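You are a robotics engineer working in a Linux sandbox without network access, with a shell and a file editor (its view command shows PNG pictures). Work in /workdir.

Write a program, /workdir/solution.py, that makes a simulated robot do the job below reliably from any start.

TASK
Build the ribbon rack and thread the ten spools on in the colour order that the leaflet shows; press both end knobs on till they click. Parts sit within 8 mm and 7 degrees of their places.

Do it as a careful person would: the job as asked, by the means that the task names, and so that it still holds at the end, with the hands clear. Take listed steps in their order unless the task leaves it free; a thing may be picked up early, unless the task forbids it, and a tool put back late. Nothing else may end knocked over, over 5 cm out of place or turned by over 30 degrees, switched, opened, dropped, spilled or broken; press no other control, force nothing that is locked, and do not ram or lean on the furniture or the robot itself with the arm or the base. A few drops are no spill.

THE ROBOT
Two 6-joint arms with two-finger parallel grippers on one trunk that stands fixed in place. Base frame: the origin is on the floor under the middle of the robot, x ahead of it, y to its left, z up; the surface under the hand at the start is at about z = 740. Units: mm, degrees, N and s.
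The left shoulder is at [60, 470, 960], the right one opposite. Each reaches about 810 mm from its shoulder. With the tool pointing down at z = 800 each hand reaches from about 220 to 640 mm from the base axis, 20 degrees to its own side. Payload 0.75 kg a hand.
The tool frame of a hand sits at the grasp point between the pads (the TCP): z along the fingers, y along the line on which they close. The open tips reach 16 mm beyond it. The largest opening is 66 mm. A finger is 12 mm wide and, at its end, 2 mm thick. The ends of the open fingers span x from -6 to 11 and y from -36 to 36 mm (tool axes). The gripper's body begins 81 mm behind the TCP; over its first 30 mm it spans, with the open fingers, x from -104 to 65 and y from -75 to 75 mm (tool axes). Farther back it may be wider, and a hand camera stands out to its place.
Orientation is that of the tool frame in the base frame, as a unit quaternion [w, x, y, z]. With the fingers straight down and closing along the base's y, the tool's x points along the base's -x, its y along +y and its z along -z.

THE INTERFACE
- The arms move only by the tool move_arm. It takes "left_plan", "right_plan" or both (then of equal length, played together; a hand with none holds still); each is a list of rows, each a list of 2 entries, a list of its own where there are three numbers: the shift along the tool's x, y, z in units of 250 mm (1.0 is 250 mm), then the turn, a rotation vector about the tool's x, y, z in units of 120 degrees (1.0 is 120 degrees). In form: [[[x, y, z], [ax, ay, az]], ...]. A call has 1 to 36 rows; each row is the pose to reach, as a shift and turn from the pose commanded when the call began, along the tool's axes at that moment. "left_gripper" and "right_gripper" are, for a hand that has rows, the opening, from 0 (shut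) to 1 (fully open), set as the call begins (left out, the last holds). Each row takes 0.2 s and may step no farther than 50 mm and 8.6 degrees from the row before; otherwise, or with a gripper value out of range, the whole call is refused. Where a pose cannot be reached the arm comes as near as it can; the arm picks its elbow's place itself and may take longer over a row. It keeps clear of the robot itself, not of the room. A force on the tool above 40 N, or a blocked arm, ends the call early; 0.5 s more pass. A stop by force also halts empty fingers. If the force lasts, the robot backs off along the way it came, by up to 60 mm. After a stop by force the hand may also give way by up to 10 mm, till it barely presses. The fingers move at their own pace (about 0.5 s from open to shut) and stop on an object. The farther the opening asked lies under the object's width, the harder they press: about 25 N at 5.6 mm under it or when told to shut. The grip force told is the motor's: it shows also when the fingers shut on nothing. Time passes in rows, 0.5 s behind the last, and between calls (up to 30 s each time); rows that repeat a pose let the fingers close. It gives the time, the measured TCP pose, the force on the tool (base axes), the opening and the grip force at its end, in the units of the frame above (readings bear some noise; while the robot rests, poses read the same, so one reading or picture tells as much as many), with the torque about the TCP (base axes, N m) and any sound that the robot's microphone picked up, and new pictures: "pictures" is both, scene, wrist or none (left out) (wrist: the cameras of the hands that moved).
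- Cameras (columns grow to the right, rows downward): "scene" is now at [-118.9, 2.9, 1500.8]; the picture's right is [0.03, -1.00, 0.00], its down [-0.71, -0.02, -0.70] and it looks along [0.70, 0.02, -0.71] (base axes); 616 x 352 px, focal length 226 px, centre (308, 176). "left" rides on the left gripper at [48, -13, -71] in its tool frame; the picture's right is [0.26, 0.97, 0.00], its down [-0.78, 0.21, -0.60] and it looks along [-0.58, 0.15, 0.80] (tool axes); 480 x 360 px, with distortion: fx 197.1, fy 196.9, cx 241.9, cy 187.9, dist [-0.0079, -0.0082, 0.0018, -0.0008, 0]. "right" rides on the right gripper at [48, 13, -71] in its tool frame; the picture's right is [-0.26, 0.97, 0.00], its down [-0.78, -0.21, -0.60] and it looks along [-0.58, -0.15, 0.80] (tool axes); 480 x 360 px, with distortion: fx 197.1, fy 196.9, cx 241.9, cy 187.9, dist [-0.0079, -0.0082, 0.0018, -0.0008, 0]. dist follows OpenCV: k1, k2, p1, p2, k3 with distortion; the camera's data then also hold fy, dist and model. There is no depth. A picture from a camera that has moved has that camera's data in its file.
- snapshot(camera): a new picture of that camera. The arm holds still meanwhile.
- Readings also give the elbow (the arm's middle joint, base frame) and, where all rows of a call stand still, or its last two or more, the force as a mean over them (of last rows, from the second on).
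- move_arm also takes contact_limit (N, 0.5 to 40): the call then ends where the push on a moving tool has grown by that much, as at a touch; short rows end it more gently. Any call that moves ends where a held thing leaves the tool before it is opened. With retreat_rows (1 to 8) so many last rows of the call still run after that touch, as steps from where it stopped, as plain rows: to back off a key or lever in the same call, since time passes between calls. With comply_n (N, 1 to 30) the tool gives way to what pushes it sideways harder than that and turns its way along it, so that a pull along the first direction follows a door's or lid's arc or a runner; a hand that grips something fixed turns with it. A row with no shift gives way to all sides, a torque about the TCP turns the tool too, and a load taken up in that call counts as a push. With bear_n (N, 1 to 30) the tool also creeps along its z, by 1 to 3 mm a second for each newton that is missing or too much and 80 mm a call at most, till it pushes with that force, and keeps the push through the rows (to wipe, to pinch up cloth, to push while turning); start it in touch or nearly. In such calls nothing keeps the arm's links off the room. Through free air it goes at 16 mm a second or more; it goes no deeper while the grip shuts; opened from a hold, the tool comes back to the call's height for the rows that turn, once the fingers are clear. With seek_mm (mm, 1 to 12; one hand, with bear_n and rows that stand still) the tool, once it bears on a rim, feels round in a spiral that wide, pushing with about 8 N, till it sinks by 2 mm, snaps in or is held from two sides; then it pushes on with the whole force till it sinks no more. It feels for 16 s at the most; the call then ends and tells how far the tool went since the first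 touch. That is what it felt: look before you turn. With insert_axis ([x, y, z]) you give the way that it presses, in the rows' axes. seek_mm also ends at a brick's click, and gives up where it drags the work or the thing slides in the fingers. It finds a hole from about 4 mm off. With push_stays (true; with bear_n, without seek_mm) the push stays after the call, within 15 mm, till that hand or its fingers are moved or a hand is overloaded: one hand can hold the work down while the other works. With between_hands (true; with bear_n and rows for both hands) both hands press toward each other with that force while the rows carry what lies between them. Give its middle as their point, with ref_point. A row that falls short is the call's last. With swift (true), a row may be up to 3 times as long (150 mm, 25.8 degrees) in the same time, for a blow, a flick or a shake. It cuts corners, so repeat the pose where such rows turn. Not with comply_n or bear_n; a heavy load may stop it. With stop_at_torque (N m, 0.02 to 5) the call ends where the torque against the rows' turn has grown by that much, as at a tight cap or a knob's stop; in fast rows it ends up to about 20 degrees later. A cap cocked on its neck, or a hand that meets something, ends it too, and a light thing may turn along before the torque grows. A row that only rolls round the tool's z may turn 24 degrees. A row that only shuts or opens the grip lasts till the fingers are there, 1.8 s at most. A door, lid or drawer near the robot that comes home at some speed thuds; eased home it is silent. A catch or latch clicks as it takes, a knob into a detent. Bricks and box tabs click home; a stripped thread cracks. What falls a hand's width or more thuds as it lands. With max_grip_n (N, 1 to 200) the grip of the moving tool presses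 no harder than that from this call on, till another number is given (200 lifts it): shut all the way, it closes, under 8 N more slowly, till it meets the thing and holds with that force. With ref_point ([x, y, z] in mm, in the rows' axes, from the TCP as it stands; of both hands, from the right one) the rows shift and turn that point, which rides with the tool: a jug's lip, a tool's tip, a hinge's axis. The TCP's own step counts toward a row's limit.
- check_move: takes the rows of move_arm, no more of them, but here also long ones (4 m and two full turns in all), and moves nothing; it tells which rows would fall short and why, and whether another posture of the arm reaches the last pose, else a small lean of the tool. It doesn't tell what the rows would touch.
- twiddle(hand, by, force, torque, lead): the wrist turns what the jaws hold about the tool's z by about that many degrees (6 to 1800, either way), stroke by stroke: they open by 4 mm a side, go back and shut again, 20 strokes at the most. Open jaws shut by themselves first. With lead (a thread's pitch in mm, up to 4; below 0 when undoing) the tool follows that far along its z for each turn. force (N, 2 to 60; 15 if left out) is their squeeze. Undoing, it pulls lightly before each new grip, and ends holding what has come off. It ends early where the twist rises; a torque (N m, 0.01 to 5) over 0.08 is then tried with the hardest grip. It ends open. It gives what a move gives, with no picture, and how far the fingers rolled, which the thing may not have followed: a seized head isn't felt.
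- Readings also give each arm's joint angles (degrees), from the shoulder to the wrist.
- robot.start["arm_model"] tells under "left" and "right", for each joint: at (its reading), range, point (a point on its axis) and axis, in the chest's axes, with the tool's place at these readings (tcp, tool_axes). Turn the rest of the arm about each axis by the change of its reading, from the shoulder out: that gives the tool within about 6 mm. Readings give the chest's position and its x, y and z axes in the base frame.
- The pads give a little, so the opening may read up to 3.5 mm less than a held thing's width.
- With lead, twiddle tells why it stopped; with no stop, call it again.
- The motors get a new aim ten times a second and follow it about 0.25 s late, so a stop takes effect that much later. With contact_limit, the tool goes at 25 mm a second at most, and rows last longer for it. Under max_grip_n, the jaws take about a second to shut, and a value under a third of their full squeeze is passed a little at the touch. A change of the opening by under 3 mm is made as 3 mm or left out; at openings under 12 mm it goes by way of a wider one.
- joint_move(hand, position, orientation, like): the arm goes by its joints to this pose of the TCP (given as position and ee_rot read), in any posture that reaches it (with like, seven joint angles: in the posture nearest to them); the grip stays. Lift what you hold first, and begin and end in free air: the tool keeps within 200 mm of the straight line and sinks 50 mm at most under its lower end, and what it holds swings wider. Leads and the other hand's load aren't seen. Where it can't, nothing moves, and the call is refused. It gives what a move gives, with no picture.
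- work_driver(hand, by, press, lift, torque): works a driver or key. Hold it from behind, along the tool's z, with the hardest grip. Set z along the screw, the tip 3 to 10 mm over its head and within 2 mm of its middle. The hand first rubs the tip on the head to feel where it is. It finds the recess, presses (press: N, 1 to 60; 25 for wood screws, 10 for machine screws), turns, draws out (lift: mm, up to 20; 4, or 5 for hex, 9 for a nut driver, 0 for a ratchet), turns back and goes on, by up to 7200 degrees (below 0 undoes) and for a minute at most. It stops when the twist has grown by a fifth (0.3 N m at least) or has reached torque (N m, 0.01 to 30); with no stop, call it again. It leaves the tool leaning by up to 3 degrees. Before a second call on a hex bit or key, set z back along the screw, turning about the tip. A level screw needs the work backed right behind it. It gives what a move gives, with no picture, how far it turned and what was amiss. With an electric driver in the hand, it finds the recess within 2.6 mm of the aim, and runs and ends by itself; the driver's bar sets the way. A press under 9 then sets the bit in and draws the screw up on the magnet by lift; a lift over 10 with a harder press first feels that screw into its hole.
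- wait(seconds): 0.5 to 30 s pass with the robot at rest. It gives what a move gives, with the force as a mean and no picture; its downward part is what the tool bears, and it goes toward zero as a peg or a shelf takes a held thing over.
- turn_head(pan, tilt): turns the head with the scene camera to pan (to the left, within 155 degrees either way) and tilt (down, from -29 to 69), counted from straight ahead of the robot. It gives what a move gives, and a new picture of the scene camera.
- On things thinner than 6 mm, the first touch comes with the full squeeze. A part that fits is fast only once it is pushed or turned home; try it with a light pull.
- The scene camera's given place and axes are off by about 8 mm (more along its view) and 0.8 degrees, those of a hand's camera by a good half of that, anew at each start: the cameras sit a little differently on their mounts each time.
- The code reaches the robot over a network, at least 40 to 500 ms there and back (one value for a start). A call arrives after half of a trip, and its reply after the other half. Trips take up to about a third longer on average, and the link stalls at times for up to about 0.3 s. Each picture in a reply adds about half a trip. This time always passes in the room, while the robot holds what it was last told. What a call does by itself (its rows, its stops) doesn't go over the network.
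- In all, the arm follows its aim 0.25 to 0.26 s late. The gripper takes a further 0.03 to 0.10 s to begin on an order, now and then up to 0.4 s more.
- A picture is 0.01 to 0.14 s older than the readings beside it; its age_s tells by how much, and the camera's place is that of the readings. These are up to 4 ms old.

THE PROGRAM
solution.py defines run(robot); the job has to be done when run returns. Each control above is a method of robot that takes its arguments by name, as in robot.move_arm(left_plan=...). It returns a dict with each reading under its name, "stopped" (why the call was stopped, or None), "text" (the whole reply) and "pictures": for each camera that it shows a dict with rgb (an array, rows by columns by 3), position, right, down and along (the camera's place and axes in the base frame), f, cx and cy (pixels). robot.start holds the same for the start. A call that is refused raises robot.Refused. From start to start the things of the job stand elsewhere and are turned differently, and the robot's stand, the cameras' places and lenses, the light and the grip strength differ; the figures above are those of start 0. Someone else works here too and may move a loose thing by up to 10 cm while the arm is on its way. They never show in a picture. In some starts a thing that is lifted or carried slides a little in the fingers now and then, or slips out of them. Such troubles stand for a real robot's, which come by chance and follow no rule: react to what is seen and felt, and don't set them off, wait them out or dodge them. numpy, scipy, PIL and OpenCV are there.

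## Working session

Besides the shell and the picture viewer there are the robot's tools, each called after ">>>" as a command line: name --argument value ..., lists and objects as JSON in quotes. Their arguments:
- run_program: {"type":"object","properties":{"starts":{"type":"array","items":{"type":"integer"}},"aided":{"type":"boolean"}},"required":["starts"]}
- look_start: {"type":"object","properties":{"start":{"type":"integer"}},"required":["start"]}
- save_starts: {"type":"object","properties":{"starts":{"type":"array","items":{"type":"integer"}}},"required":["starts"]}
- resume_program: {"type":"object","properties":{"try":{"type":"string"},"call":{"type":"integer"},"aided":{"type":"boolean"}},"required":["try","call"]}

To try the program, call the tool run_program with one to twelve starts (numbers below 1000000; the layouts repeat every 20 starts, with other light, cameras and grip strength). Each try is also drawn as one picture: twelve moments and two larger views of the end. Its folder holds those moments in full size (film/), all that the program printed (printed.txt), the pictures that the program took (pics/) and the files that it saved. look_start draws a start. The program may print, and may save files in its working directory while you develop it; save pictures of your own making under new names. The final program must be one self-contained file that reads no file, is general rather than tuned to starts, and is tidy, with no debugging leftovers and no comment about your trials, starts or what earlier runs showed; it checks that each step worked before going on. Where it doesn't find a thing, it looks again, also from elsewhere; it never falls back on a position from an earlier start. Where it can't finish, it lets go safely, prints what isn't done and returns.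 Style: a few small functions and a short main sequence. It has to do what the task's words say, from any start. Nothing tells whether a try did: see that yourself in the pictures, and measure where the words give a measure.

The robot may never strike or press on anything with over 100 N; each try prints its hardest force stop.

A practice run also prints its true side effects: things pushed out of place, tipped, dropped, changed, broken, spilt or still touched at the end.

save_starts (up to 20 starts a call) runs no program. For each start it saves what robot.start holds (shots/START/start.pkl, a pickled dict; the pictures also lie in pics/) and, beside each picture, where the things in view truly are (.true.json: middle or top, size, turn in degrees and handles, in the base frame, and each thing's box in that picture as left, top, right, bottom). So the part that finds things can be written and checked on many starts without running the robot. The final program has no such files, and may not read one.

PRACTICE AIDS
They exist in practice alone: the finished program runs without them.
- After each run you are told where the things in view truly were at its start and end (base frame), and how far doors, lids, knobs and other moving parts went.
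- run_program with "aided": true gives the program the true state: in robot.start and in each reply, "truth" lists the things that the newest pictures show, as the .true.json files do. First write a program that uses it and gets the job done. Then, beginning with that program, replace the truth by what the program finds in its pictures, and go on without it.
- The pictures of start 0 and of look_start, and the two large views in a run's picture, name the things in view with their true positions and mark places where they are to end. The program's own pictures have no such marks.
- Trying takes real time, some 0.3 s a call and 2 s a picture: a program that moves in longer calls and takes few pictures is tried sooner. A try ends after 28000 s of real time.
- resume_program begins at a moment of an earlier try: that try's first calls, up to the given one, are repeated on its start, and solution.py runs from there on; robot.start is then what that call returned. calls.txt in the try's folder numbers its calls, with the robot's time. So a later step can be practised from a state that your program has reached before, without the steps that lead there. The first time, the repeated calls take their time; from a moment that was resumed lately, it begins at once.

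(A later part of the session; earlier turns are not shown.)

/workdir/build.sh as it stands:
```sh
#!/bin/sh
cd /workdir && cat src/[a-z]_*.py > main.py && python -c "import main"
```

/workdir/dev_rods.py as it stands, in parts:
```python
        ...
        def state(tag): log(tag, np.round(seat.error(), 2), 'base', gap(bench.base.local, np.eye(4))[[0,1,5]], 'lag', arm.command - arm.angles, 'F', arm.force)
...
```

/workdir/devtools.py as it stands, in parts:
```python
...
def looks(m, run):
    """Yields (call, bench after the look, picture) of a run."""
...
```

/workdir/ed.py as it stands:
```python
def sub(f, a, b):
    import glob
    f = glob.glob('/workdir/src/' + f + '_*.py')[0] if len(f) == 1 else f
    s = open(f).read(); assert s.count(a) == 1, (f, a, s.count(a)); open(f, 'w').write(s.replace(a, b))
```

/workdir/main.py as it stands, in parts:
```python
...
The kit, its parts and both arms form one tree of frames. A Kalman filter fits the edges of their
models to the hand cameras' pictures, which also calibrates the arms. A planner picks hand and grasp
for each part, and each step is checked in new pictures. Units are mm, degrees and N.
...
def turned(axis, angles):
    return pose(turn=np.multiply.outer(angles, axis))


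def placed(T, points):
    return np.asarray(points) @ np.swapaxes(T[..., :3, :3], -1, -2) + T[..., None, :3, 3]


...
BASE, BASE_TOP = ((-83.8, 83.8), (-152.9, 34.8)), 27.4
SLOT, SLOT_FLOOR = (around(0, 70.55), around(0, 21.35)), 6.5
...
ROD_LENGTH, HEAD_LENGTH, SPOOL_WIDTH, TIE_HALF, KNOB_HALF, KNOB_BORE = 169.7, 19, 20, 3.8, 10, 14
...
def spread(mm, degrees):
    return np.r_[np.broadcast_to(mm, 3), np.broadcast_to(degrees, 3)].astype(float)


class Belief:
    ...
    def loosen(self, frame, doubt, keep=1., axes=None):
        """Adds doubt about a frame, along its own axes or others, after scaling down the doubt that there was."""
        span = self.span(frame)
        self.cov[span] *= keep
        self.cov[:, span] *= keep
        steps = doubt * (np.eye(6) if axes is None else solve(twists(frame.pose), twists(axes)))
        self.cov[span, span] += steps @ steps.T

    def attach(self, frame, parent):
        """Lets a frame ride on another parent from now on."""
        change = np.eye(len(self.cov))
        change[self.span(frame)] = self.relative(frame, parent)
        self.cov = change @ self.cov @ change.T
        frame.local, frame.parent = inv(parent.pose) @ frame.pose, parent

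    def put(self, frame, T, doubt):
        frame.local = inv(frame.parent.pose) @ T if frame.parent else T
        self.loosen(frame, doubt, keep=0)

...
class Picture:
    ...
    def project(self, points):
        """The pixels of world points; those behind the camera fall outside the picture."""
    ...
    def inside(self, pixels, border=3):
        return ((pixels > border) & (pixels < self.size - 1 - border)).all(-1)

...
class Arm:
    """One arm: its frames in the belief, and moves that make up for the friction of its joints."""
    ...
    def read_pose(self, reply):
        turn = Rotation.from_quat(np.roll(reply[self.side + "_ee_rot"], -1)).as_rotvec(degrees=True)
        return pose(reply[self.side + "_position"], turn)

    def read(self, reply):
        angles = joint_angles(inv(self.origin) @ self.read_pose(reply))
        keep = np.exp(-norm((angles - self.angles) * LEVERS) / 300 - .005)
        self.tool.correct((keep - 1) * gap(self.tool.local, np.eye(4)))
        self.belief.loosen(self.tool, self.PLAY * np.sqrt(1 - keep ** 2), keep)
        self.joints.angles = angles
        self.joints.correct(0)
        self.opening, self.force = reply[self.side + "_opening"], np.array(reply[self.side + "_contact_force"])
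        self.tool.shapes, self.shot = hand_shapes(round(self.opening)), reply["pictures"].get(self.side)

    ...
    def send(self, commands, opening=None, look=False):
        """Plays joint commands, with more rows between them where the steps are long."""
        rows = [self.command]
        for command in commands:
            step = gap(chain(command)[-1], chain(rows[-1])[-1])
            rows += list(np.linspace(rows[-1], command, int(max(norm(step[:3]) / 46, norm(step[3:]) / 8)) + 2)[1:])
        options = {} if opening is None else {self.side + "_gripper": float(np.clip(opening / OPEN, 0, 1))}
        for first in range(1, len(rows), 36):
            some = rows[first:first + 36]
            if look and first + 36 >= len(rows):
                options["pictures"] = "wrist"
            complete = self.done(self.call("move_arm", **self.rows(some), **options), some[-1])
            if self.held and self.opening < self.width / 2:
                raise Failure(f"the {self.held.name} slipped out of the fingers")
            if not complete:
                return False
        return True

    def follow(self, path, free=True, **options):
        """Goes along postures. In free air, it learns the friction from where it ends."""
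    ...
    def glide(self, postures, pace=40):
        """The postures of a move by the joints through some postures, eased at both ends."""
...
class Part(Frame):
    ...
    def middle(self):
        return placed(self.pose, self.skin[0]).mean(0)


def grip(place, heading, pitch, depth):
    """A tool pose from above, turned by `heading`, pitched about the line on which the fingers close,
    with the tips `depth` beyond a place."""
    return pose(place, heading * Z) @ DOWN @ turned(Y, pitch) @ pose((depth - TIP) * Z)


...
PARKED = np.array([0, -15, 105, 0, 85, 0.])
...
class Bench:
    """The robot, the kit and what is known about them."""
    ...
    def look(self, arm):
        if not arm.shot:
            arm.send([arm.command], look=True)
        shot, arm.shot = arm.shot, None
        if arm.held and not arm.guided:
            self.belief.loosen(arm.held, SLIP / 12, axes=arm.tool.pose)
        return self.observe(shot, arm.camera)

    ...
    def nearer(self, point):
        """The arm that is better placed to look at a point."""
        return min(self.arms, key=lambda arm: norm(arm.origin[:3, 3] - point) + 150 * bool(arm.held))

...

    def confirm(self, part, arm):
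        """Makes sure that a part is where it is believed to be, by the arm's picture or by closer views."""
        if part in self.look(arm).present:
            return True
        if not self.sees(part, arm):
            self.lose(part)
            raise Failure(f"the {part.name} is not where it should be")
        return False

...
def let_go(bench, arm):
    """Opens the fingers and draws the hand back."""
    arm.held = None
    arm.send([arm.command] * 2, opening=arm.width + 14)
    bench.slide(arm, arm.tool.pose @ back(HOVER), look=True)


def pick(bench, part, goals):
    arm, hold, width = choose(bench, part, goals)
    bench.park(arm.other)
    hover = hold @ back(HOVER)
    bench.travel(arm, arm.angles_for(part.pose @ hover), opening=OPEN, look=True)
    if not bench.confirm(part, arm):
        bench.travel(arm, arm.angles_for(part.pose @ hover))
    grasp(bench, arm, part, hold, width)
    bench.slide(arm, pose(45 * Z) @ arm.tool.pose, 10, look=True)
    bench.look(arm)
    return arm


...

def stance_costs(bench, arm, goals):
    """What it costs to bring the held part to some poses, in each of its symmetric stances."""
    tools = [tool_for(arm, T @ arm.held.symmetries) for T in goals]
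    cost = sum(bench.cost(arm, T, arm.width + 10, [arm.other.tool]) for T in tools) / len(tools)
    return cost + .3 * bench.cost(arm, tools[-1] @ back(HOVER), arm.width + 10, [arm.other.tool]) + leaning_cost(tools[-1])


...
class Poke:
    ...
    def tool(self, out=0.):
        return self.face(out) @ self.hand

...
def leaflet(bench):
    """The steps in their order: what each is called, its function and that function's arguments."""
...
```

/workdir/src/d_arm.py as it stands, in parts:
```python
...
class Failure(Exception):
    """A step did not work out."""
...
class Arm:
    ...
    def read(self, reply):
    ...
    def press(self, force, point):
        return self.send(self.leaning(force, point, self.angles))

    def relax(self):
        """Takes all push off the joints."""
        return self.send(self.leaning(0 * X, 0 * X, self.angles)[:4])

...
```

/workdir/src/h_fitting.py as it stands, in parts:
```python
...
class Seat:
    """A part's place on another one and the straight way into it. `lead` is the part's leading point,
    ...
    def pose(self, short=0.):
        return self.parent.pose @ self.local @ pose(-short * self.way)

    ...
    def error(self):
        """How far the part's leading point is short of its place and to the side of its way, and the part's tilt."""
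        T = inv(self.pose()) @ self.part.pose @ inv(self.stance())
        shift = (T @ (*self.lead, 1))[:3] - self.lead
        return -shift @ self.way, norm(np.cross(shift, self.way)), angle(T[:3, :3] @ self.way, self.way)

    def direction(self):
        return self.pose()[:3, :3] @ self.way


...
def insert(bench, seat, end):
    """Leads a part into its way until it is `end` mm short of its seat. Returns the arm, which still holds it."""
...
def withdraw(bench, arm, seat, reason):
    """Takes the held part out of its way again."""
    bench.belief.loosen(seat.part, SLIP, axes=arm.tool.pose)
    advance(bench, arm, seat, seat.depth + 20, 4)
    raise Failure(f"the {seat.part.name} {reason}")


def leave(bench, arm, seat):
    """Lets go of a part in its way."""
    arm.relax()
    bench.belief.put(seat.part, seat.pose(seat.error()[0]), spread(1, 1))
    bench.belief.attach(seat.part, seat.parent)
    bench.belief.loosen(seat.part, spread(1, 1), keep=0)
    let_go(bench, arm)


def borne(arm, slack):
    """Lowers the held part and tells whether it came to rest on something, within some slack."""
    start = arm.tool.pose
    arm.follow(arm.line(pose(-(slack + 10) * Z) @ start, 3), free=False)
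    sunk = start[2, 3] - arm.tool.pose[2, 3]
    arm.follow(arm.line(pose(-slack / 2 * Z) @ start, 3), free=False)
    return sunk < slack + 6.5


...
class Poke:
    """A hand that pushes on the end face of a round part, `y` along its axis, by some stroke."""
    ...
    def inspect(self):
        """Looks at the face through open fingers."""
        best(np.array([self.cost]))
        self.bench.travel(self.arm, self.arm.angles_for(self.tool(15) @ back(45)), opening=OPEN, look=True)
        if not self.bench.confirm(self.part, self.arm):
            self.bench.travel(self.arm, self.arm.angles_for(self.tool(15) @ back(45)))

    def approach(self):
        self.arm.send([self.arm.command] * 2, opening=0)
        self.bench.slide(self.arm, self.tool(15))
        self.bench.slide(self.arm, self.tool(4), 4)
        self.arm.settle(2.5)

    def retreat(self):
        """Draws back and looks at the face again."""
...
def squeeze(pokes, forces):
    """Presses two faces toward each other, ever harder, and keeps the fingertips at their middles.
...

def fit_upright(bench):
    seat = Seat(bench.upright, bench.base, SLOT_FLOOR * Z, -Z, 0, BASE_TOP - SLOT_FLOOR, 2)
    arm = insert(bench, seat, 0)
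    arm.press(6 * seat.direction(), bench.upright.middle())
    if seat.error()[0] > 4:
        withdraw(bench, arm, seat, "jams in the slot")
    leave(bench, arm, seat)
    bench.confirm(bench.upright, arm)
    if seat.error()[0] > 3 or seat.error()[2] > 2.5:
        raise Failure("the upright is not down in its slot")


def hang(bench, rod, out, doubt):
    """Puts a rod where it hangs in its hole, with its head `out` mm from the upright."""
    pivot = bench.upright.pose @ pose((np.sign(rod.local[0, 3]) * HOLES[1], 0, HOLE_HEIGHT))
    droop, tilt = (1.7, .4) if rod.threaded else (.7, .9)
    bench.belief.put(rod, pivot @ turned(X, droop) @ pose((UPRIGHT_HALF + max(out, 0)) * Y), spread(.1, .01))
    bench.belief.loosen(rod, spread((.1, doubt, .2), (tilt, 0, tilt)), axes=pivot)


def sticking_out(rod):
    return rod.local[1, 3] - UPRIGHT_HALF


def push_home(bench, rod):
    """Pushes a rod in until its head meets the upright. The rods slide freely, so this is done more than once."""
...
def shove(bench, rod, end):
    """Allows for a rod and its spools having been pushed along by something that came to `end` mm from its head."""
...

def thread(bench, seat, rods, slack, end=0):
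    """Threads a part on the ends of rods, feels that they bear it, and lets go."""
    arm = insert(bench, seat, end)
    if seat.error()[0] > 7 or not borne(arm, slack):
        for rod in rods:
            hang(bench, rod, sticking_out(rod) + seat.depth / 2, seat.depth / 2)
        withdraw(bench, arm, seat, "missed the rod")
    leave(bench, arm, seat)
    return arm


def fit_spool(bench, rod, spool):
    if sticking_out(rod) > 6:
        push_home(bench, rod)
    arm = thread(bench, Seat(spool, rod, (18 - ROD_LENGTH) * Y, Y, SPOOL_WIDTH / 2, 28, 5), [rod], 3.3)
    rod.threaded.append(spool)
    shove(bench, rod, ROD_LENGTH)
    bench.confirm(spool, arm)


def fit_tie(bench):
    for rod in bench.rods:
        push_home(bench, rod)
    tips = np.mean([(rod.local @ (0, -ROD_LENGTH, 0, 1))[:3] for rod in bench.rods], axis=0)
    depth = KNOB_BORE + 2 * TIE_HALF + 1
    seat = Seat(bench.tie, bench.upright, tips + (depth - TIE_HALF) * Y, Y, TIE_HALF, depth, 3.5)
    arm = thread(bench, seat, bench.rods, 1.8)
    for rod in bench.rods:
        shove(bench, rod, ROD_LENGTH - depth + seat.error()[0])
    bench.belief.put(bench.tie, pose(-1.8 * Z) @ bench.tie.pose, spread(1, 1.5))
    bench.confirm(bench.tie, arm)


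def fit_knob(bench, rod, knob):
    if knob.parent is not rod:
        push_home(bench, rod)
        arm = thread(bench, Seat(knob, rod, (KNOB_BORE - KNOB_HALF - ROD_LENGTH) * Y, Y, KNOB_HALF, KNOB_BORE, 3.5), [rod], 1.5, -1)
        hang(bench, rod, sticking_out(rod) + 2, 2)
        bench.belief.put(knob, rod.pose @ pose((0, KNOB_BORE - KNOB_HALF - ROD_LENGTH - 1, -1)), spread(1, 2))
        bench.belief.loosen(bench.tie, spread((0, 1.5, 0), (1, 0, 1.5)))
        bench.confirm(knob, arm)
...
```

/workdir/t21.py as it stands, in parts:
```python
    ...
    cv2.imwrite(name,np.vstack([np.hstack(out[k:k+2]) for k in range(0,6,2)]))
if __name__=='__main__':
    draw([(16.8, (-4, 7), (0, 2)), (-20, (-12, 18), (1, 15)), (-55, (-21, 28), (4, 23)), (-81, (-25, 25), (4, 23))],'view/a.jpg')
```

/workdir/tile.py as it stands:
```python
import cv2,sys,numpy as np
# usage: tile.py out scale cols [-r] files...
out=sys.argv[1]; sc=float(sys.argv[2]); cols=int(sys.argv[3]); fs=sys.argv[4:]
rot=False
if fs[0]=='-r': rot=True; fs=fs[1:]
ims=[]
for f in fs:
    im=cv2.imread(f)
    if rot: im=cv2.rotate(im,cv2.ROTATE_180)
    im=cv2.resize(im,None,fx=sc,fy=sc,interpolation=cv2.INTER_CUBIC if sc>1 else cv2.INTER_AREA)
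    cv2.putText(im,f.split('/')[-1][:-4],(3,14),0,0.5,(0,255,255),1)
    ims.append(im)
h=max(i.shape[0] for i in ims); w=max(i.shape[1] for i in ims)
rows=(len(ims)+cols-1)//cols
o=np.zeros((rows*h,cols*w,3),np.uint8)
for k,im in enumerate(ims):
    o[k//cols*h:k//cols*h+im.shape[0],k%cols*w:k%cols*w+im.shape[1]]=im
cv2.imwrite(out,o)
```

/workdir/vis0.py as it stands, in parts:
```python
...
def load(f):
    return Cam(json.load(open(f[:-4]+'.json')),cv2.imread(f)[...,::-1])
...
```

```bash
cd /workdir && python - <<'EOF'
from ed import sub
sub('f', '''    def confirm(self, part, arm):
        """Makes sure that a part is where it is believed to be, by the arm's picture or by closer views."""
        if part in self.look(arm).present:
''', '''    def confirm(self, part):
        """Makes sure that a part is where it is believed to be. Tells whether the last move's picture was enough."""
        arm = next((arm for arm in self.arms if arm.shot), self.nearer(part.middle()))
        if part in self.look(arm).present:
''')
sub('g', 'bench.confirm(part, arm)', 'bench.confirm(part)')
sub('h', 'self.bench.confirm(self.part, self.arm)', 'self.bench.confirm(self.part)')
s = open('src/h_fitting.py').read()
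a, b = s.index('def leave('), s.index('def borne(')
s = s[:a] + '''def deposit(bench, arm, seat):
    """Eases off, and notes that the held part now rests in its way."""
    arm.relax()
    T = seat.pose(seat.error()[0])
    bench.belief.attach(seat.part, seat.parent)
    bench.belief.put(seat.part, T, spread(1, 1))


''' + s[b:]
a = s.index('def fit_upright(')
b = s.index('def hang(')
s = s[:a] + '''def fit_upright(bench):
    seat = Seat(bench.upright, bench.base, SLOT_FLOOR * Z, -Z, 0, BASE_TOP - SLOT_FLOOR, 2)
    arm = insert(bench, seat, 0)
    arm.press(6 * seat.direction(), bench.upright.middle())
    if seat.error()[0] > 4:
        withdraw(bench, arm, seat, "jams in the slot")
    deposit(bench, arm, seat)
    let_go(bench, arm)
    bench.confirm(bench.upright)
    if seat.error()[0] > 3 or seat.error()[2] > 2.5:
        raise Failure("the upright is not down in its slot")


''' + s[b:]
s = s.replace('''        leave(bench, arm, seat)
        bench.confirm(rod, arm)
''', '''        deposit(bench, arm, seat)
        let_go(bench, arm)
        bench.confirm(rod)
''')
a = s.index('def thread(')
s = s[:a] + '''def thread(bench, seat, rods, slack, end=0):
    """Threads a part on the ends of rods and feels that they bear it. Returns the arm, which is yet to let go."""
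    arm = insert(bench, seat, end)
    if seat.error()[0] > 7 or not borne(arm, slack):
        for rod in rods:
            hang(bench, rod, sticking_out(rod) + seat.depth / 2, seat.depth / 2)
        withdraw(bench, arm, seat, "missed the rod")
    deposit(bench, arm, seat)
    return arm


def fit_spool(bench, rod, spool):
    if spool.parent is not rod:
        if sticking_out(rod) > 6:
            push_home(bench, rod)
        arm = thread(bench, Seat(spool, rod, (18 - ROD_LENGTH) * Y, Y, SPOOL_WIDTH / 2, 28, 5), [rod], 3.3)
        rod.threaded.append(spool)
        shove(bench, rod, ROD_LENGTH)
        let_go(bench, arm)
    bench.confirm(spool)


def fit_tie(bench):
    if bench.tie.parent is not bench.upright:
        for rod in bench.rods:
            push_home(bench, rod)
        tips = np.mean([(rod.local @ (0, -ROD_LENGTH, 0, 1))[:3] for rod in bench.rods], axis=0)
        depth = KNOB_BORE + 2 * TIE_HALF + 1
        seat = Seat(bench.tie, bench.upright, tips + (depth - TIE_HALF) * Y, Y, TIE_HALF, depth, 3.5)
        arm = thread(bench, seat, bench.rods, 1.8)
        for rod in bench.rods:
            shove(bench, rod, ROD_LENGTH - depth + seat.error()[0])
        bench.belief.put(bench.tie, pose(-1.8 * Z) @ bench.tie.pose, spread(1, 1.5))
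        let_go(bench, arm)
    bench.confirm(bench.tie)


def fit_knob(bench, rod, knob):
    if knob.parent is not rod:
        push_home(bench, rod)
        seat = Seat(knob, rod, (KNOB_BORE - KNOB_HALF - ROD_LENGTH) * Y, Y, KNOB_HALF, KNOB_BORE, 3.5)
        arm = thread(bench, seat, [rod], 1.5, -1)
        hang(bench, rod, sticking_out(rod) + 2, 2)
        bench.belief.put(knob, pose(-Z) @ seat.pose(1), spread(1, 2))
        bench.belief.loosen(bench.tie, spread((0, 1.5, 0), (1, 0, 1.5)))
        let_go(bench, arm)
        bench.confirm(knob)
    pair = [Poke(bench, bench.left, rod, HEAD_LENGTH), Poke(bench, bench.right, knob, -KNOB_HALF)]
    for poke in pair:
        poke.inspect()
    for poke in pair:
        poke.approach()
    snapped = squeeze(pair, np.arange(2, 35, 2.5))
    for poke in reversed(pair):
        poke.retreat()
    if not snapped:
        raise Failure("a knob did not click")
'''
open('src/h_fitting.py', 'w').write(s)
EOF
./build.sh; python -c "
import json; d=json.load(open('/workdir/shots/15/pics/000_scene.true.json')) if False else None
import glob; print(glob.glob('/workdir/shots/15/*')+glob.glob('/workdir/shots/15/pics/*'))"; python - <<'EOF'
import json,glob
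f=[f for f in glob.glob('/workdir/shots/15/**/*scene*.true.json',recursive=True)][0]
d=json.load(open(f)); print(type(d)); print([t for t in (d if isinstance(d,list) else d['things']) if 'tie' in t['name'] or 'upright' in t['name']])
EOF
```

```text
['/workdir/shots/15/start.pkl', '/workdir/shots/15/pics', '/workdir/shots/15/pics/000_scene.png', '/workdir/shots/15/pics/000_left.json', '/workdir/shots/15/pics/000_left.png', '/workdir/shots/15/pics/000_scene.json', '/workdir/shots/15/pics/000_scene.true.json', '/workdir/shots/15/pics/000_right.true.json', '/workdir/shots/15/pics/000_right.png', '/workdir/shots/15/pics/000_left.true.json', '/workdir/shots/15/pics/000_right.json']
<class 'dict'>
[{'name': 'white upright', 'centre': [480.0, 351.0, 797.0], 'size': [42.0, 140.0, 97.0], 'yaw': -90.0, 'tilt': 0, 'foot_top_z': [749.0, 846.0], 'box': [319, 81, 351, 129]}, {'name': 'white tie bar', 'centre': [448.0, 493.0, 753.0], 'size': [8.0, 120.0, 32.0], 'yaw': 104.0, 'tilt': 90, 'foot_top_z': [749.0, 757.0], 'box': [287, 92, 307, 117]}]
```

```bash
cd /workdir && cat > mock.py <<'EOF'
"""Kinematic dry run of the planner on the layouts: mock.py LAYOUT [first step]"""
from devtools import *
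import json, types
import main as m
from main import *
def truth(n):
    things = {}
    for f in glob.glob(f'/workdir/shots/{n}/pics/*.true.json'):
        for t in json.load(open(f))['things']: things.setdefault(t['name'], t)
    return things
class Robot:
    class Refused(Exception): pass
    def __init__(s, n):
        s.start = pickle.load(open(f'/workdir/shots/{n}/start.pkl', 'rb')); s.state = dict(s.start, pictures={}, stopped=None, text=''); s.calls = 0; s.width = 0
    def move_arm(s, **kw):
        s.calls += 1
        for side in ('left', 'right'):
            if side + '_plan' in kw:
                T = Arm.read_pose(types.SimpleNamespace(side=side), s.state); row = kw[side + '_plan'][-1]
                T = T @ pose(np.array(row[0]) * 250, np.array(row[1]) * 120)
                s.state[side + '_position'] = T[:3, 3]; s.state[side + '_ee_rot'] = np.roll(Rotation.from_matrix(T[:3, :3]).as_quat(), 1)
            if side + '_gripper' in kw: s.state[side + '_opening'] = kw[side + '_gripper'] * 66 or s.width
        return dict(s.state, pictures={side: 1 for side in ('left', 'right') if 'pictures' in kw and side + '_plan' in kw})
    def joint_move(s, **kw): return s.state
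def dry(n, first=0, shift=None, verbose=True, last=99):
    robot = Robot(n); bench = Bench(robot); things = truth(n); out = []
    say = lambda *a: out.append(' '.join(str(x) for x in a))
    c = np.array([t for k, t in things.items() if 'red' in k][0]['centre']); kit = np.r_[np.round((c[:2] - (554, -161)) / 50) * 50, 0] + (475.25, 157.85, 749)
    move = np.zeros(3) if shift is None else np.r_[shift, 0] + (475.25, 157.85, 749) - kit
    bench.belief.put(bench.kit, pose(kit + move), spread(0, 0))
    u, t = things['white upright'], things['white tie bar']
    bench.belief.put(bench.upright, pose(np.array(u['centre']) - 48.5 * Z + move, (u['yaw'] + 90) * Z), spread(0, 0))
    bench.belief.put(bench.tie, pose(np.array(t['centre']) + move, (t['yaw'] + 90) * Z) @ turned(X, t['tilt']), spread(0, 0))
    for p in bench.parts: p.shapes = p.model
    for arm in bench.arms: arm.follow(arm.glide([PARKED]))
    m.friction = lambda a, d: 0 * a
    def look(self, arm): arm.shot = None; return types.SimpleNamespace(present=self.parts + [self.kit], absent=[])
    Bench.look = look; m.borne = lambda *a: True; m.squeeze = lambda *a: True; Arm.press = lambda *a: True
    def grasp(bench, arm, part, hold, width):
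        robot.width = width; O['grasp'](bench, arm, part, hold, width); robot.width = 0
        k = np.argmin([abs((part.symmetries @ g) - hold).sum((1, 2)).min() for g in part.grips])
        say(f'{arm.side[0].upper()}:w{width:g},z{(arm.tool.pose[:3, 2]).round(1)}'.replace(' ', ''))
    def stance_costs(*a): c = O['stance_costs'](*a); say(f'st{c.min():.1f}'); return c
    def inspect(self): say(f'poke{self.arm.side[0].upper()}{self.cost:.1f}'); O['inspect'](self)
    m.grasp, m.stance_costs, Poke.inspect = grasp, stance_costs, inspect
    for k, (name, step, *args) in enumerate(leaflet(bench)[1:last]):
        t0 = time.time(); out.clear()
        if k < first:
            if step is fit_upright: bench.belief.attach(bench.upright, bench.base); bench.upright.local = pose(SLOT_FLOOR * Z)
            if step is fit_rod: bench.belief.attach(args[0], bench.upright); args[0].local = pose(args[1] * X); hang(bench, args[0], 0, 0)
            if step is fit_spool: bench.belief.attach(args[1], args[0]); args[1].local = pose((18 - ROD_LENGTH) * Y); args[0].threaded.append(args[1]); shove(bench, args[0], ROD_LENGTH); hang(bench, args[0], 0, 0)
            if step is fit_tie: bench.belief.attach(bench.tie, bench.upright); bench.tie.local = pose((0, -129.5, 63))
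            continue
        try: step(bench, *args)
        except Failure as f: say('FAILURE', f); print(n, name, *out, traceback.extract_tb(f.__traceback__)[-3].name, traceback.extract_tb(f.__traceback__)[-2].name); return
        if verbose: print(n, name, *out, f'({time.time() - t0:.0f}s)', flush=True)
    print(n, 'calls', robot.calls)
O = dict(grasp=m.grasp, stance_costs=m.stance_costs, inspect=Poke.inspect)
if __name__ == '__main__':
    for n in sys.argv[1].split(','): dry(int(n), int(sys.argv[2]) if len(sys.argv) > 2 else 0)
EOF
OMP_NUM_THREADS=1 timeout 550 python mock.py 0
```

```text
0 upright L:w42,z[0.0.-1.] st0.0 (0s)
0 far rod L:w11,z[0.3-0.-1.] st0.1 pokeL0.8 (1s)
0 near rod L:w11,z[0.-0.-1.] st0.1 pokeL0.8 (2s)
0 red spool R:w47,z[-0.0.3-1.] st0.1 (1s)
0 blue spool R:w47,z[0.0.5-0.9] st0.1 (1s)
0 orange spool R:w47,z[0.0.3-1.] st0.4 (1s)
0 purple spool R:w47,z[0.0.5-0.9] st0.6 (1s)
0 yellow spool R:w47,z[0.0.3-1.] st0.4 (1s)
0 pink spool R:w47,z[0.0.5-0.9] st0.6 (1s)
0 green spool R:w47,z[-0.-0.3-1.] st0.5 (1s)
0 grey spool R:w47,z[0.0.5-0.9] st0.6 (1s)
0 teal spool R:w47,z[0.0.3-1.] st0.4 (1s)
0 black spool L:w47,z[-0.-0.5-0.9] st0.6 (1s)
0 tie bar pokeL0.8 pokeL0.8 L:w7.6,z[-0.30.4-0.9] st1.5 (2s)
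0 far knob pokeL0.8 L:w20,z[-0.30.-1.] stinf R:w24,z[0.30.9-0.3] st0.5 pokeL0.8 pokeR1.2 (8s)
0 near knob pokeL0.8 L:w24,z[0.-0.-1.] st1.0 pokeL0.8 pokeR1.2 (4s)
0 calls 326
```

```bash
cd /workdir && export OMP_NUM_THREADS=1; (python mock.py 1,2,3,4,5,6,7,8,9,10 > view/m1.txt 2>&1 &  python mock.py 11,12,13,14,15,16,17,18,19 > view/m2.txt 2>&1; wait); cat view/m1.txt view/m2.txt | grep -E 'FAIL|Error|inf|st[2-9]|st1[0-9]|poke.[2-9]|w.*w[0-9]' | cut -c1-170
```

```text
1 yellow spool R:w47,z[0.-0.-1.] st0.5 (1s)
1 tie bar pokeL0.8 pokeL0.8 L:w7.6,z[-0.30.-1.] stinf R:w7.6,z[-0.20.9-0.4] st0.3 (3s)
1 near knob pokeL0.8 L:w20,z[-0.30.-1.] stinf R:w24,z[0.30.9-0.3] st0.4 pokeL0.8 pokeR1.2 (10s)
2 yellow spool R:w47,z[0.0.5-0.9] st0.5 (1s)
2 far knob pokeL0.8 L:w24,z[0.0.3-1.] st2.2 pokeL0.8 pokeR1.2 (4s)
3 yellow spool R:w47,z[0.0.3-1.] st0.4 (1s)
3 tie bar pokeL0.8 pokeL0.8 L:w7.6,z[0.1-0.3-1.] stinf R:w7.6,z[0.30.9-0.3] st0.2 (3s)
3 far knob pokeL0.8 L:w20,z[-0.30.-1.] stinf R:w24,z[0.30.9-0.3] st0.4 pokeL0.8 pokeR1.2 (8s)
4 yellow spool R:w47,z[0.0.3-1.] st0.4 (1s)
4 tie bar pokeL0.8 pokeL0.8 L:w7.6,z[0.-0.-1.] stinf R:w7.6,z[0.11.-0.] st0.3 (3s)
4 far knob pokeL0.8 L:w20,z[-0.30.-1.] stinf R:w24,z[0.30.9-0.3] st0.4 pokeL0.8 pokeR1.2 (8s)
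5 yellow spool R:w47,z[0.0.5-0.9] st1.7 (1s)
5 pink spool R:w47,z[0.40.7-0.6] stinf L:w47,z[-0.1-0.8-0.6] st0.6 (2s)
5 far knob pokeL0.8 L:w24,z[0.0.3-1.] st1.0 pokeL0.8 pokeRinf FAILURE no hand reaches there inspect inspect
6 yellow spool R:w47,z[0.0.5-0.9] st1.7 (1s)
6 pink spool R:w47,z[0.40.7-0.6] stinf L:w47,z[-0.1-0.8-0.6] st0.6 (2s)
6 far knob pokeL0.8 L:w24,z[0.0.3-1.] st0.9 pokeL0.8 pokeRinf FAILURE no hand reaches there inspect inspect
7 yellow spool R:w47,z[0.0.5-0.9] st1.0 (1s)
7 tie bar pokeL0.8 pokeL0.8 FAILURE no hand reaches there pick choose
8 yellow spool R:w47,z[0.0.3-1.] st0.4 (1s)
8 far knob pokeL0.8 L:w20,z[-0.30.-1.] stinf R:w24,z[0.30.9-0.3] st0.5 pokeL0.8 pokeR1.2 (7s)
9 purple spool R:w47,z[-0.0.7-0.7] st3.0 (1s)
9 yellow spool R:w47,z[-0.0.3-1.] st0.8 (1s)
9 pink spool R:w47,z[0.40.7-0.6] st3.0 (0s)
9 grey spool R:w47,z[-0.0.7-0.7] st3.0 (1s)
9 black spool R:w47,z[0.0.7-0.7] st3.0 (1s)
9 tie bar pokeL0.8 pokeL0.8 L:w7.6,z[0.-0.-1.] stinf FAILURE no hand reaches there hand_over meeting
10 yellow spool R:w47,z[0.0.3-1.] st0.6 (1s)
10 tie bar pokeL0.8 pokeL0.8 L:w7.6,z[0.-0.3-1.] stinf FAILURE no hand reaches there hand_over meeting
11 yellow spool R:w47,z[0.0.5-0.9] st0.5 (1s)
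11 far knob pokeL0.8 L:w24,z[0.0.3-1.] st2.2 pokeL0.8 pokeR1.2 (4s)
12 yellow spool R:w47,z[0.0.3-1.] st0.4 (1s)
12 tie bar pokeL0.8 pokeL0.8 L:w7.6,z[0.1-0.5-0.9] stinf R:w7.6,z[-0.10.8-0.6] st1.2 (3s)
12 far knob pokeL0.8 L:w20,z[-0.30.-1.] stinf R:w24,z[0.30.9-0.3] st0.5 pokeL0.8 pokeR1.2 (7s)
13 yellow spool R:w47,z[0.0.3-1.] st0.4 (1s)
13 tie bar pokeL0.8 pokeL0.8 L:w7.6,z[0.-0.-1.] stinf R:w7.6,z[-0.1.-0.2] st1.3 (3s)
13 far knob pokeL0.8 L:w20,z[-0.30.-1.] stinf R:w24,z[0.30.9-0.3] st0.5 pokeL0.8 pokeR1.2 (8s)
14 yellow spool R:w47,z[0.0.3-1.] st0.6 (1s)
14 tie bar pokeL0.8 pokeL0.8 L:w7.6,z[0.0.-1.] stinf FAILURE no hand reaches there hand_over meeting
15 yellow spool R:w47,z[0.0.5-0.9] st1.0 (1s)
15 tie bar pokeL0.8 pokeL0.8 L:w32,z[0.0.-1.] stinf R:w7.6,z[-0.0.7-0.7] stinf FAILURE no hand reaches there hand_over meeting
16 yellow spool R:w47,z[0.0.3-1.] st0.4 (1s)
16 far knob pokeL0.8 L:w20,z[-0.30.-1.] stinf R:w24,z[0.30.9-0.3] st0.5 pokeL0.8 pokeR1.2 (8s)
17 yellow spool R:w47,z[0.0.3-1.] st0.6 (1s)
17 tie bar pokeL0.8 pokeL0.8 L:w7.6,z[0.0.-1.] stinf FAILURE no hand reaches there hand_over meeting
18 yellow spool R:w47,z[0.0.3-1.] st0.6 (1s)
18 tie bar pokeL0.8 pokeL0.8 L:w7.6,z[0.50.2-0.9] stinf FAILURE no hand reaches there hand_over meeting
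19 yellow spool R:w47,z[0.0.3-1.] st0.4 (1s)
19 tie bar pokeL0.8 pokeL0.8 L:w7.6,z[0.5-0.1-0.9] stinf FAILURE no free way bring hand_over
```

```bash
cd /workdir && export OMP_NUM_THREADS=1; python - <<'EOF'
from ed import sub
sub('e', '''    faces = [(grip((x, 0, 4), 0, pitch, 10), 7.6, (pitch / 60) ** 2 + abs(x) / 40)
             for x in (-26, -13, 0, 13, 26) for pitch in range(-75, 76, 15)]
''', '''    faces = [(grip((x, 0, z), 0, pitch, 0), 7.6, (pitch / 70) ** 2 + abs(x) / 50 + (z + 4) / 30)
             for x in (-28, -12, -6, 0, 6, 12, 28) for z in (-4, 5) for pitch in range(-60, 61, 10)]
''')
EOF
./build.sh; cat > t33.py <<'EOF'
from mock import *
for n in range(20):
    t = truth(n); c = np.array([x for k, x in t.items() if 'red' in k][0]['centre']); kit = np.round((c[:2] - (554, -161)) / 50) * 50
    print(n, kit, *[(np.array(t[k]['centre']) - np.r_[kit, 0] - (475.25, 157.85, 749), t[k]['yaw'] + 90, t[k]['tilt']) for k in ('white upright', 'white tie bar')])
EOF
python t33.py | sed 's/array//g'; (python mock.py 1,3,4,7,9,10,12 13 > view/m1.txt 2>&1 &  python mock.py 13,14,15,17,18,19 13 > view/m2.txt 2>&1; wait); cat view/m1.txt view/m2.txt | grep -E 'FAIL|Error|tie' | cut -c1-170
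```

```text
0 [0. 0.] (([ 4.75, 93.15, 48.  ]), 0.0, 0) (([-75.25, 182.15,  16.  ]), 125.0, 0)
1 [   0. -100.] (([ 45.75, 122.15,  48.  ]), 228.0, 0) (([-99.25, 210.15,  16.  ]), -7.0, 0)
2 [ 0. 50.] (([-42.25, 145.15,  48.  ]), -4.0, 0) (([ 75.75, 200.15,  16.  ]), -9.0, 0)
3 [  0. -50.] (([-56.25, 143.15,  48.  ]), -61.0, 0) (([103.75, 111.15,  16.  ]), -78.0, 0)
4 [  0. -50.] (([ 4.75, 93.15, 48.  ]), 0.0, 0) (([-55.25, 206.15,  16.  ]), -15.0, 0)
5 [ 50. 100.] (([ 4.75, 93.15, 48.  ]), 0.0, 0) (([  4.75, 176.15,  16.  ]), 0.0, 0)
6 [ 50. 100.] (([ 4.75, 93.15, 48.  ]), 0.0, 0) (([ 64.75, 177.15,  16.  ]), 214.0, 0)
7 [  0. 100.] (([ 4.75, 93.15, 48.  ]), 0.0, 0) (([128.75,  -6.85,  16.  ]), -88.0, 0)
8 [0. 0.] (([ 4.75, 93.15, 48.  ]), 0.0, 0) (([-103.25,  152.15,   16.  ]), 76.0, 0)
9 [100.   0.] (([ 4.75, 93.15, 48.  ]), 0.0, 0) (([  4.75, 176.15,  16.  ]), 0.0, 0)
10 [50.  0.] (([-93.25, 168.15,  48.  ]), 92.0, 0) (([ 82.75, 127.15,  16.  ]), 95.0, 0)
11 [ 0. 50.] (([ 25.75, 100.15,  48.  ]), 13.0, 0) (([-83.25, 156.15,  16.  ]), 89.0, 0)
12 [ 50. -50.] (([-51.25, 133.15,  48.  ]), 128.0, 0) (([108.75, 140.15,  16.  ]), -78.0, 0)
13 [0. 0.] (([ -7.25, 105.15,  48.  ]), 161.0, 0) (([ 37.75, 212.15,  16.  ]), -10.0, 0)
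14 [100. -50.] (([ 4.75, 93.15, 48.  ]), 0.0, 0) (([ -7.25, 229.15,   7.  ]), 183.0, 0)
15 [  0. 100.] (([ 4.75, 93.15, 48.  ]), 0.0, 0) (([-27.25, 235.15,   4.  ]), 194.0, 90)
16 [0. 0.] (([ 4.75, 93.15, 48.  ]), 0.0, 0) (([ 97.75, 192.15,  16.  ]), 204.0, 0)
17 [100. -50.] (([ 4.75, 93.15, 48.  ]), 0.0, 0) (([-26.25, 191.15,  16.  ]), 1.0, 0)
18 [50.  0.] (([ -5.25, 103.15,  48.  ]), 178.0, 0) (([124.75, 191.15,  16.  ]), 203.0, 0)
19 [  0. -50.] (([38.75, 88.15, 48.  ]), -15.0, 0) (([132.75, 217.15,   7.  ]), -7.0, 0)
1 tie bar pokeL0.9 pokeL0.9 L:w7.6,z[0.-0.-1.] stinf R:w7.6,z[-0.21.0.] st0.1 (5s)
3 tie bar pokeL0.9 pokeL0.9 L:w7.6,z[0.1-0.3-0.9] stinf R:w7.6,z[-0.10.9-0.4] st0.2 (4s)
4 tie bar pokeL0.9 pokeL0.9 L:w7.6,z[-0.20.-1.] stinf R:w7.6,z[0.1.-0.2] st0.2 (4s)
7 tie bar pokeL0.9 pokeL0.9 FAILURE no hand reaches there pick choose
9 tie bar pokeL0.9 pokeL0.9 L:w7.6,z[-0.0.-1.] stinf FAILURE no hand reaches there hand_over meeting
10 tie bar pokeL0.9 pokeL0.9 L:w7.6,z[0.1-0.6-0.8] st0.9 (2s)
12 tie bar pokeL0.9 pokeL0.9 L:w7.6,z[0.1-0.5-0.9] stinf R:w7.6,z[-0.10.8-0.6] st0.2 (3s)
13 tie bar pokeL0.9 pokeL0.9 L:w7.6,z[0.3-0.1-0.9] st0.6 (2s)
14 tie bar pokeL0.9 pokeL0.9 L:w7.6,z[-0.2-0.-1.] stinf R:w7.6,z[-0.10.9-0.3] st1.0 (3s)
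15 tie bar pokeL0.9 pokeL0.9 L:w32,z[0.0.-1.] stinf R:w7.6,z[0.0.8-0.7] stinf L:w7.6,z[-0.2-1.-0.2] st0.2 (4s)
17 tie bar pokeL0.9 pokeL0.9 L:w7.6,z[-0.2-0.-1.] stinf R:w7.6,z[-0.30.8-0.5] st1.1 (3s)
18 tie bar pokeL0.9 pokeL0.9 L:w7.6,z[0.60.3-0.8] st0.9 FAILURE no free way insert bring
19 tie bar pokeL0.9 pokeL0.9 L:w7.6,z[0.3-0.-0.9] stinf FAILURE no free way bring hand_over
```

```bash
cd /workdir && export OMP_NUM_THREADS=1; cat > t34.py <<'EOF'
from devtools import *
import main as m
from main import *
ims = []
for run in ('029', '030', '026'):
  for call, bench, p in looks(m, run):
    K = bench.kit.pose
    u = p.project(placed(K, [(170, 0, 60)]))[0]
    if p.inside(u, 60):
        im = cv2.resize(p.rgb.astype(np.uint8)[..., ::-1], None, fx=2, fy=2, interpolation=cv2.INTER_CUBIC)
        for x, z, c in ((158, -9, (0, 255, 0)), (200, 215, (0, 0, 255)), (134.2, 0, (255, 0, 0))):
            pts = placed(K, [(x, y, z) for y in range(-400, 400, 20)]); uv = p.project(pts)
            for q in uv[p.inside(uv)]: cv2.circle(im, tuple((q * 2 + .5).astype(int)), 2, c, -1)
        print(run, call, u, (inv(K) @ p.pose)[:3, 3], (inv(K) @ p.pose)[:3, 2]); ims.append(cv2.rotate(im, cv2.ROTATE_180)); cv2.imwrite(f'view/leaf_{run}_{call}.jpg', ims[-1])
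EOF
python t34.py
```

```text
029 120 [410.11 168.71] [-61.6   30.61 275.25] [ 0.11 -0.3  -0.95]
030 124 [346.74 221.44] [ -92.72 -224.41  138.27] [ 0.58  0.46 -0.67]
030 125 [345.22 225.69] [ -91.17 -212.67  137.19] [ 0.58  0.46 -0.67]
030 146 [333.74 212.07] [ -90.03 -241.34  167.18] [ 0.56  0.47 -0.68]
026 170 [230.35 242.09] [  69.92 -376.55  122.39] [ 0.15  0.9  -0.41]
026 171 [228.45 267.08] [  69.34 -354.38   80.07] [ 0.15  0.9  -0.41]
026 177 [227.67 250.97] [  68.7  -341.05  105.03] [ 0.16  0.9  -0.41]
026 178 [187.3  217.17] [  21.25 -255.81  102.3 ] [ 0.26  0.91 -0.32]
026 179 [186.08 218.88] [  22.07 -250.93   99.77] [ 0.26  0.91 -0.33]
026 180 [176.88 215.02] [  23.13 -227.71  101.41] [ 0.26  0.91 -0.33]
026 185 [181.78 178.65] [   6.52 -244.3   160.98] [ 0.26  0.91 -0.33]
026 194 [122.46 291.87] [ -55.21 -246.3   124.26] [ 0.16  0.77 -0.62]
026 195 [121.76 282.07] [ -53.08 -242.22  121.11] [ 0.15  0.8  -0.57]
026 196 [117.78 276.12] [ -53.74 -234.37  125.82] [ 0.16  0.81 -0.57]
026 197 [110.83 273.2 ] [ -52.19 -218.85  126.6 ] [ 0.16  0.81 -0.57]
026 202 [126.29 229.89] [ -54.14 -225.48  192.92] [ 0.16  0.8  -0.58]
026 203 [131.26 253.66] [ -96.99 -319.24  122.39] [ 0.15  0.9  -0.41]
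026 204 [119.84 275.69] [ -97.05 -296.17   83.41] [ 0.15  0.9  -0.41]
026 208 [116.11 263.92] [ -97.26 -284.84  104.73] [ 0.15  0.9  -0.41]
026 209 [186.54 218.81] [  20.78 -254.82  101.82] [ 0.26  0.91 -0.33]
026 210 [184.25 216.94] [  23.04 -247.94  101.44] [ 0.26  0.91 -0.33]
026 211 [177.61 213.3 ] [  23.   -226.55  101.71] [ 0.26  0.91 -0.32]
026 216 [183.14 178.19] [   7.6  -244.59  159.67] [ 0.26  0.91 -0.32]
026 249 [145.06 290.62] [ -96.78 -345.8   148.77] [ 0.16  0.77 -0.62]
026 255 [119.9  286.09] [ -53.48 -241.66  129.26] [ 0.15  0.77 -0.62]
026 256 [120.49 288.01] [ -53.24 -237.02  123.6 ] [ 0.16  0.78 -0.61]
026 257 [105.64 282.18] [ -53.27 -214.76  125.44] [ 0.15  0.78 -0.6 ]
026 262 [121.29 236.19] [ -55.24 -217.71  189.48] [ 0.15  0.78 -0.61]
```

```bash
cd /workdir && python tile.py view/a.jpg 0.75 2 view/leaf_030_146.jpg view/leaf_026_216.jpg view/leaf_029_120.jpg view/leaf_026_170.jpg; rm view/leaf_*
```

```text
(no output)
```

View /workdir/view/a.jpg

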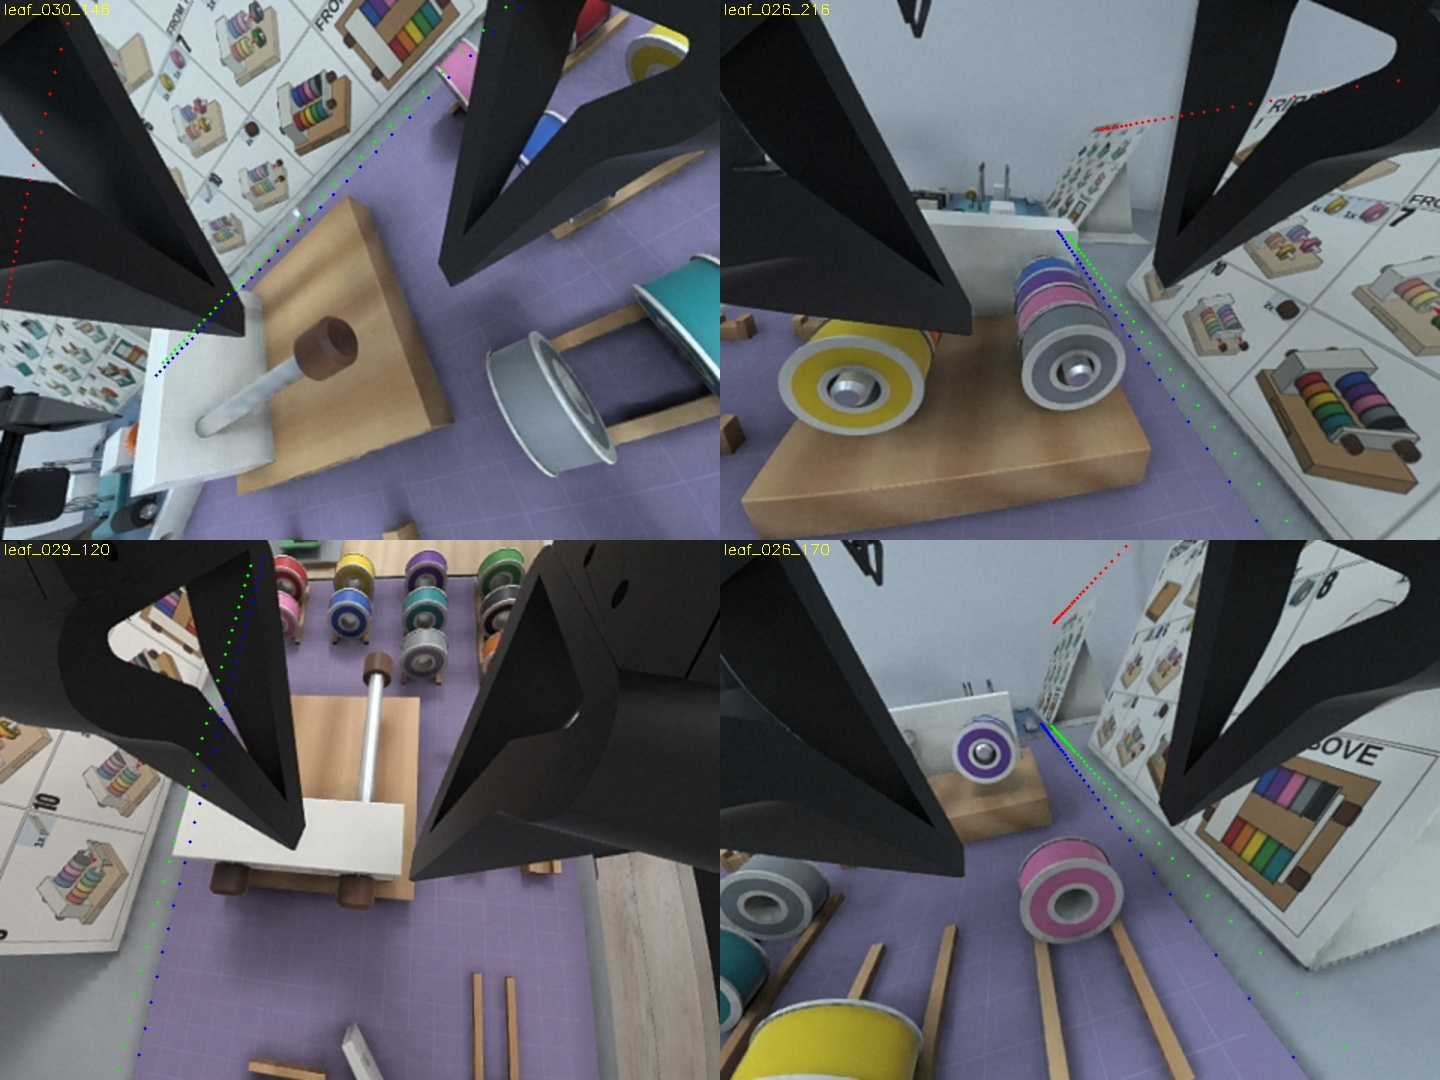

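```bash
cd /workdir && export OMP_NUM_THREADS=1; cat > t35.py <<'EOF'
from devtools import *
import main as m
from main import *
P = {}
for run in ('029', '030', '026'):
    for call, bench, p in looks(m, run):
        if (run, call) in (('026', 170), ('026', 216), ('029', 120), ('030', 146)): P[call] = p, inv(bench.kit.pose) @ p.pose
def hit(call, x, y, off, axis, value):
    p, T = P[call]; u = np.array([479.5, 359.5]) - (np.array([x, y]) - off + .5) / 1.5
    f = cv2.undistortPoints(((u - p.centre) / p.focal).reshape(1, 1, 2), np.eye(3), p.dist)[0, 0]
    r = T[:3, :3] @ (*f, 1); return T[:3, 3] + r * (value - T[axis, 3]) / r[axis]
a = hit(170, 1310, 968, (720, 540), 2, -9); b = hit(120, 120, 950, (0, 540), 2, -9)
print(a, hit(170, 1090, 752, (720, 540), 2, -9), hit(216, 1126, 288, (720, 0), 2, -9), b)
print('right edge', hit(170, 1440, 690, (720, 540), 1, a[1]), 'left edge', hit(170, 1140, 630, (720, 540), 1, b[1]), hit(170, 1180, 540, (720, 540), 1, b[1]), hit(120, 0, 955, (0, 540), 1, b[1]), hit(216, 1290, 100, (720, 0), 1, b[1]))
c = hit(216, 1052, 215, (720, 0), 2, -9); print('next', hit(170, 1045, 727, (720, 540), 2, -9))
EOF
python t35.py; python tile.py view/a.jpg 2 1 runs/026_start0/film/$(ls runs/026_start0/film | tail -1); ls runs/026_start0/film
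```

```text
[ 171.85 -313.28   -9.  ] [179.15  77.68  -9.  ] [185.27 105.27  -9.  ] [183.46 106.38  -9.  ]
right edge [ 191.75 -313.28  103.18] left edge [285.64 106.38 157.82] [352.09 106.38 265.94] [227.57 106.38  58.69] [369.14 106.38 259.18]
next [142.12 369.57  -9.  ]
00_264s.png
01_297s.png
02_318s.png
03_355s.png
04_396s.png
05_419s.png
06_466s.png
07_491s.png
08_555s.png
09_625s.png
10_663s.png
11_708s.png
```

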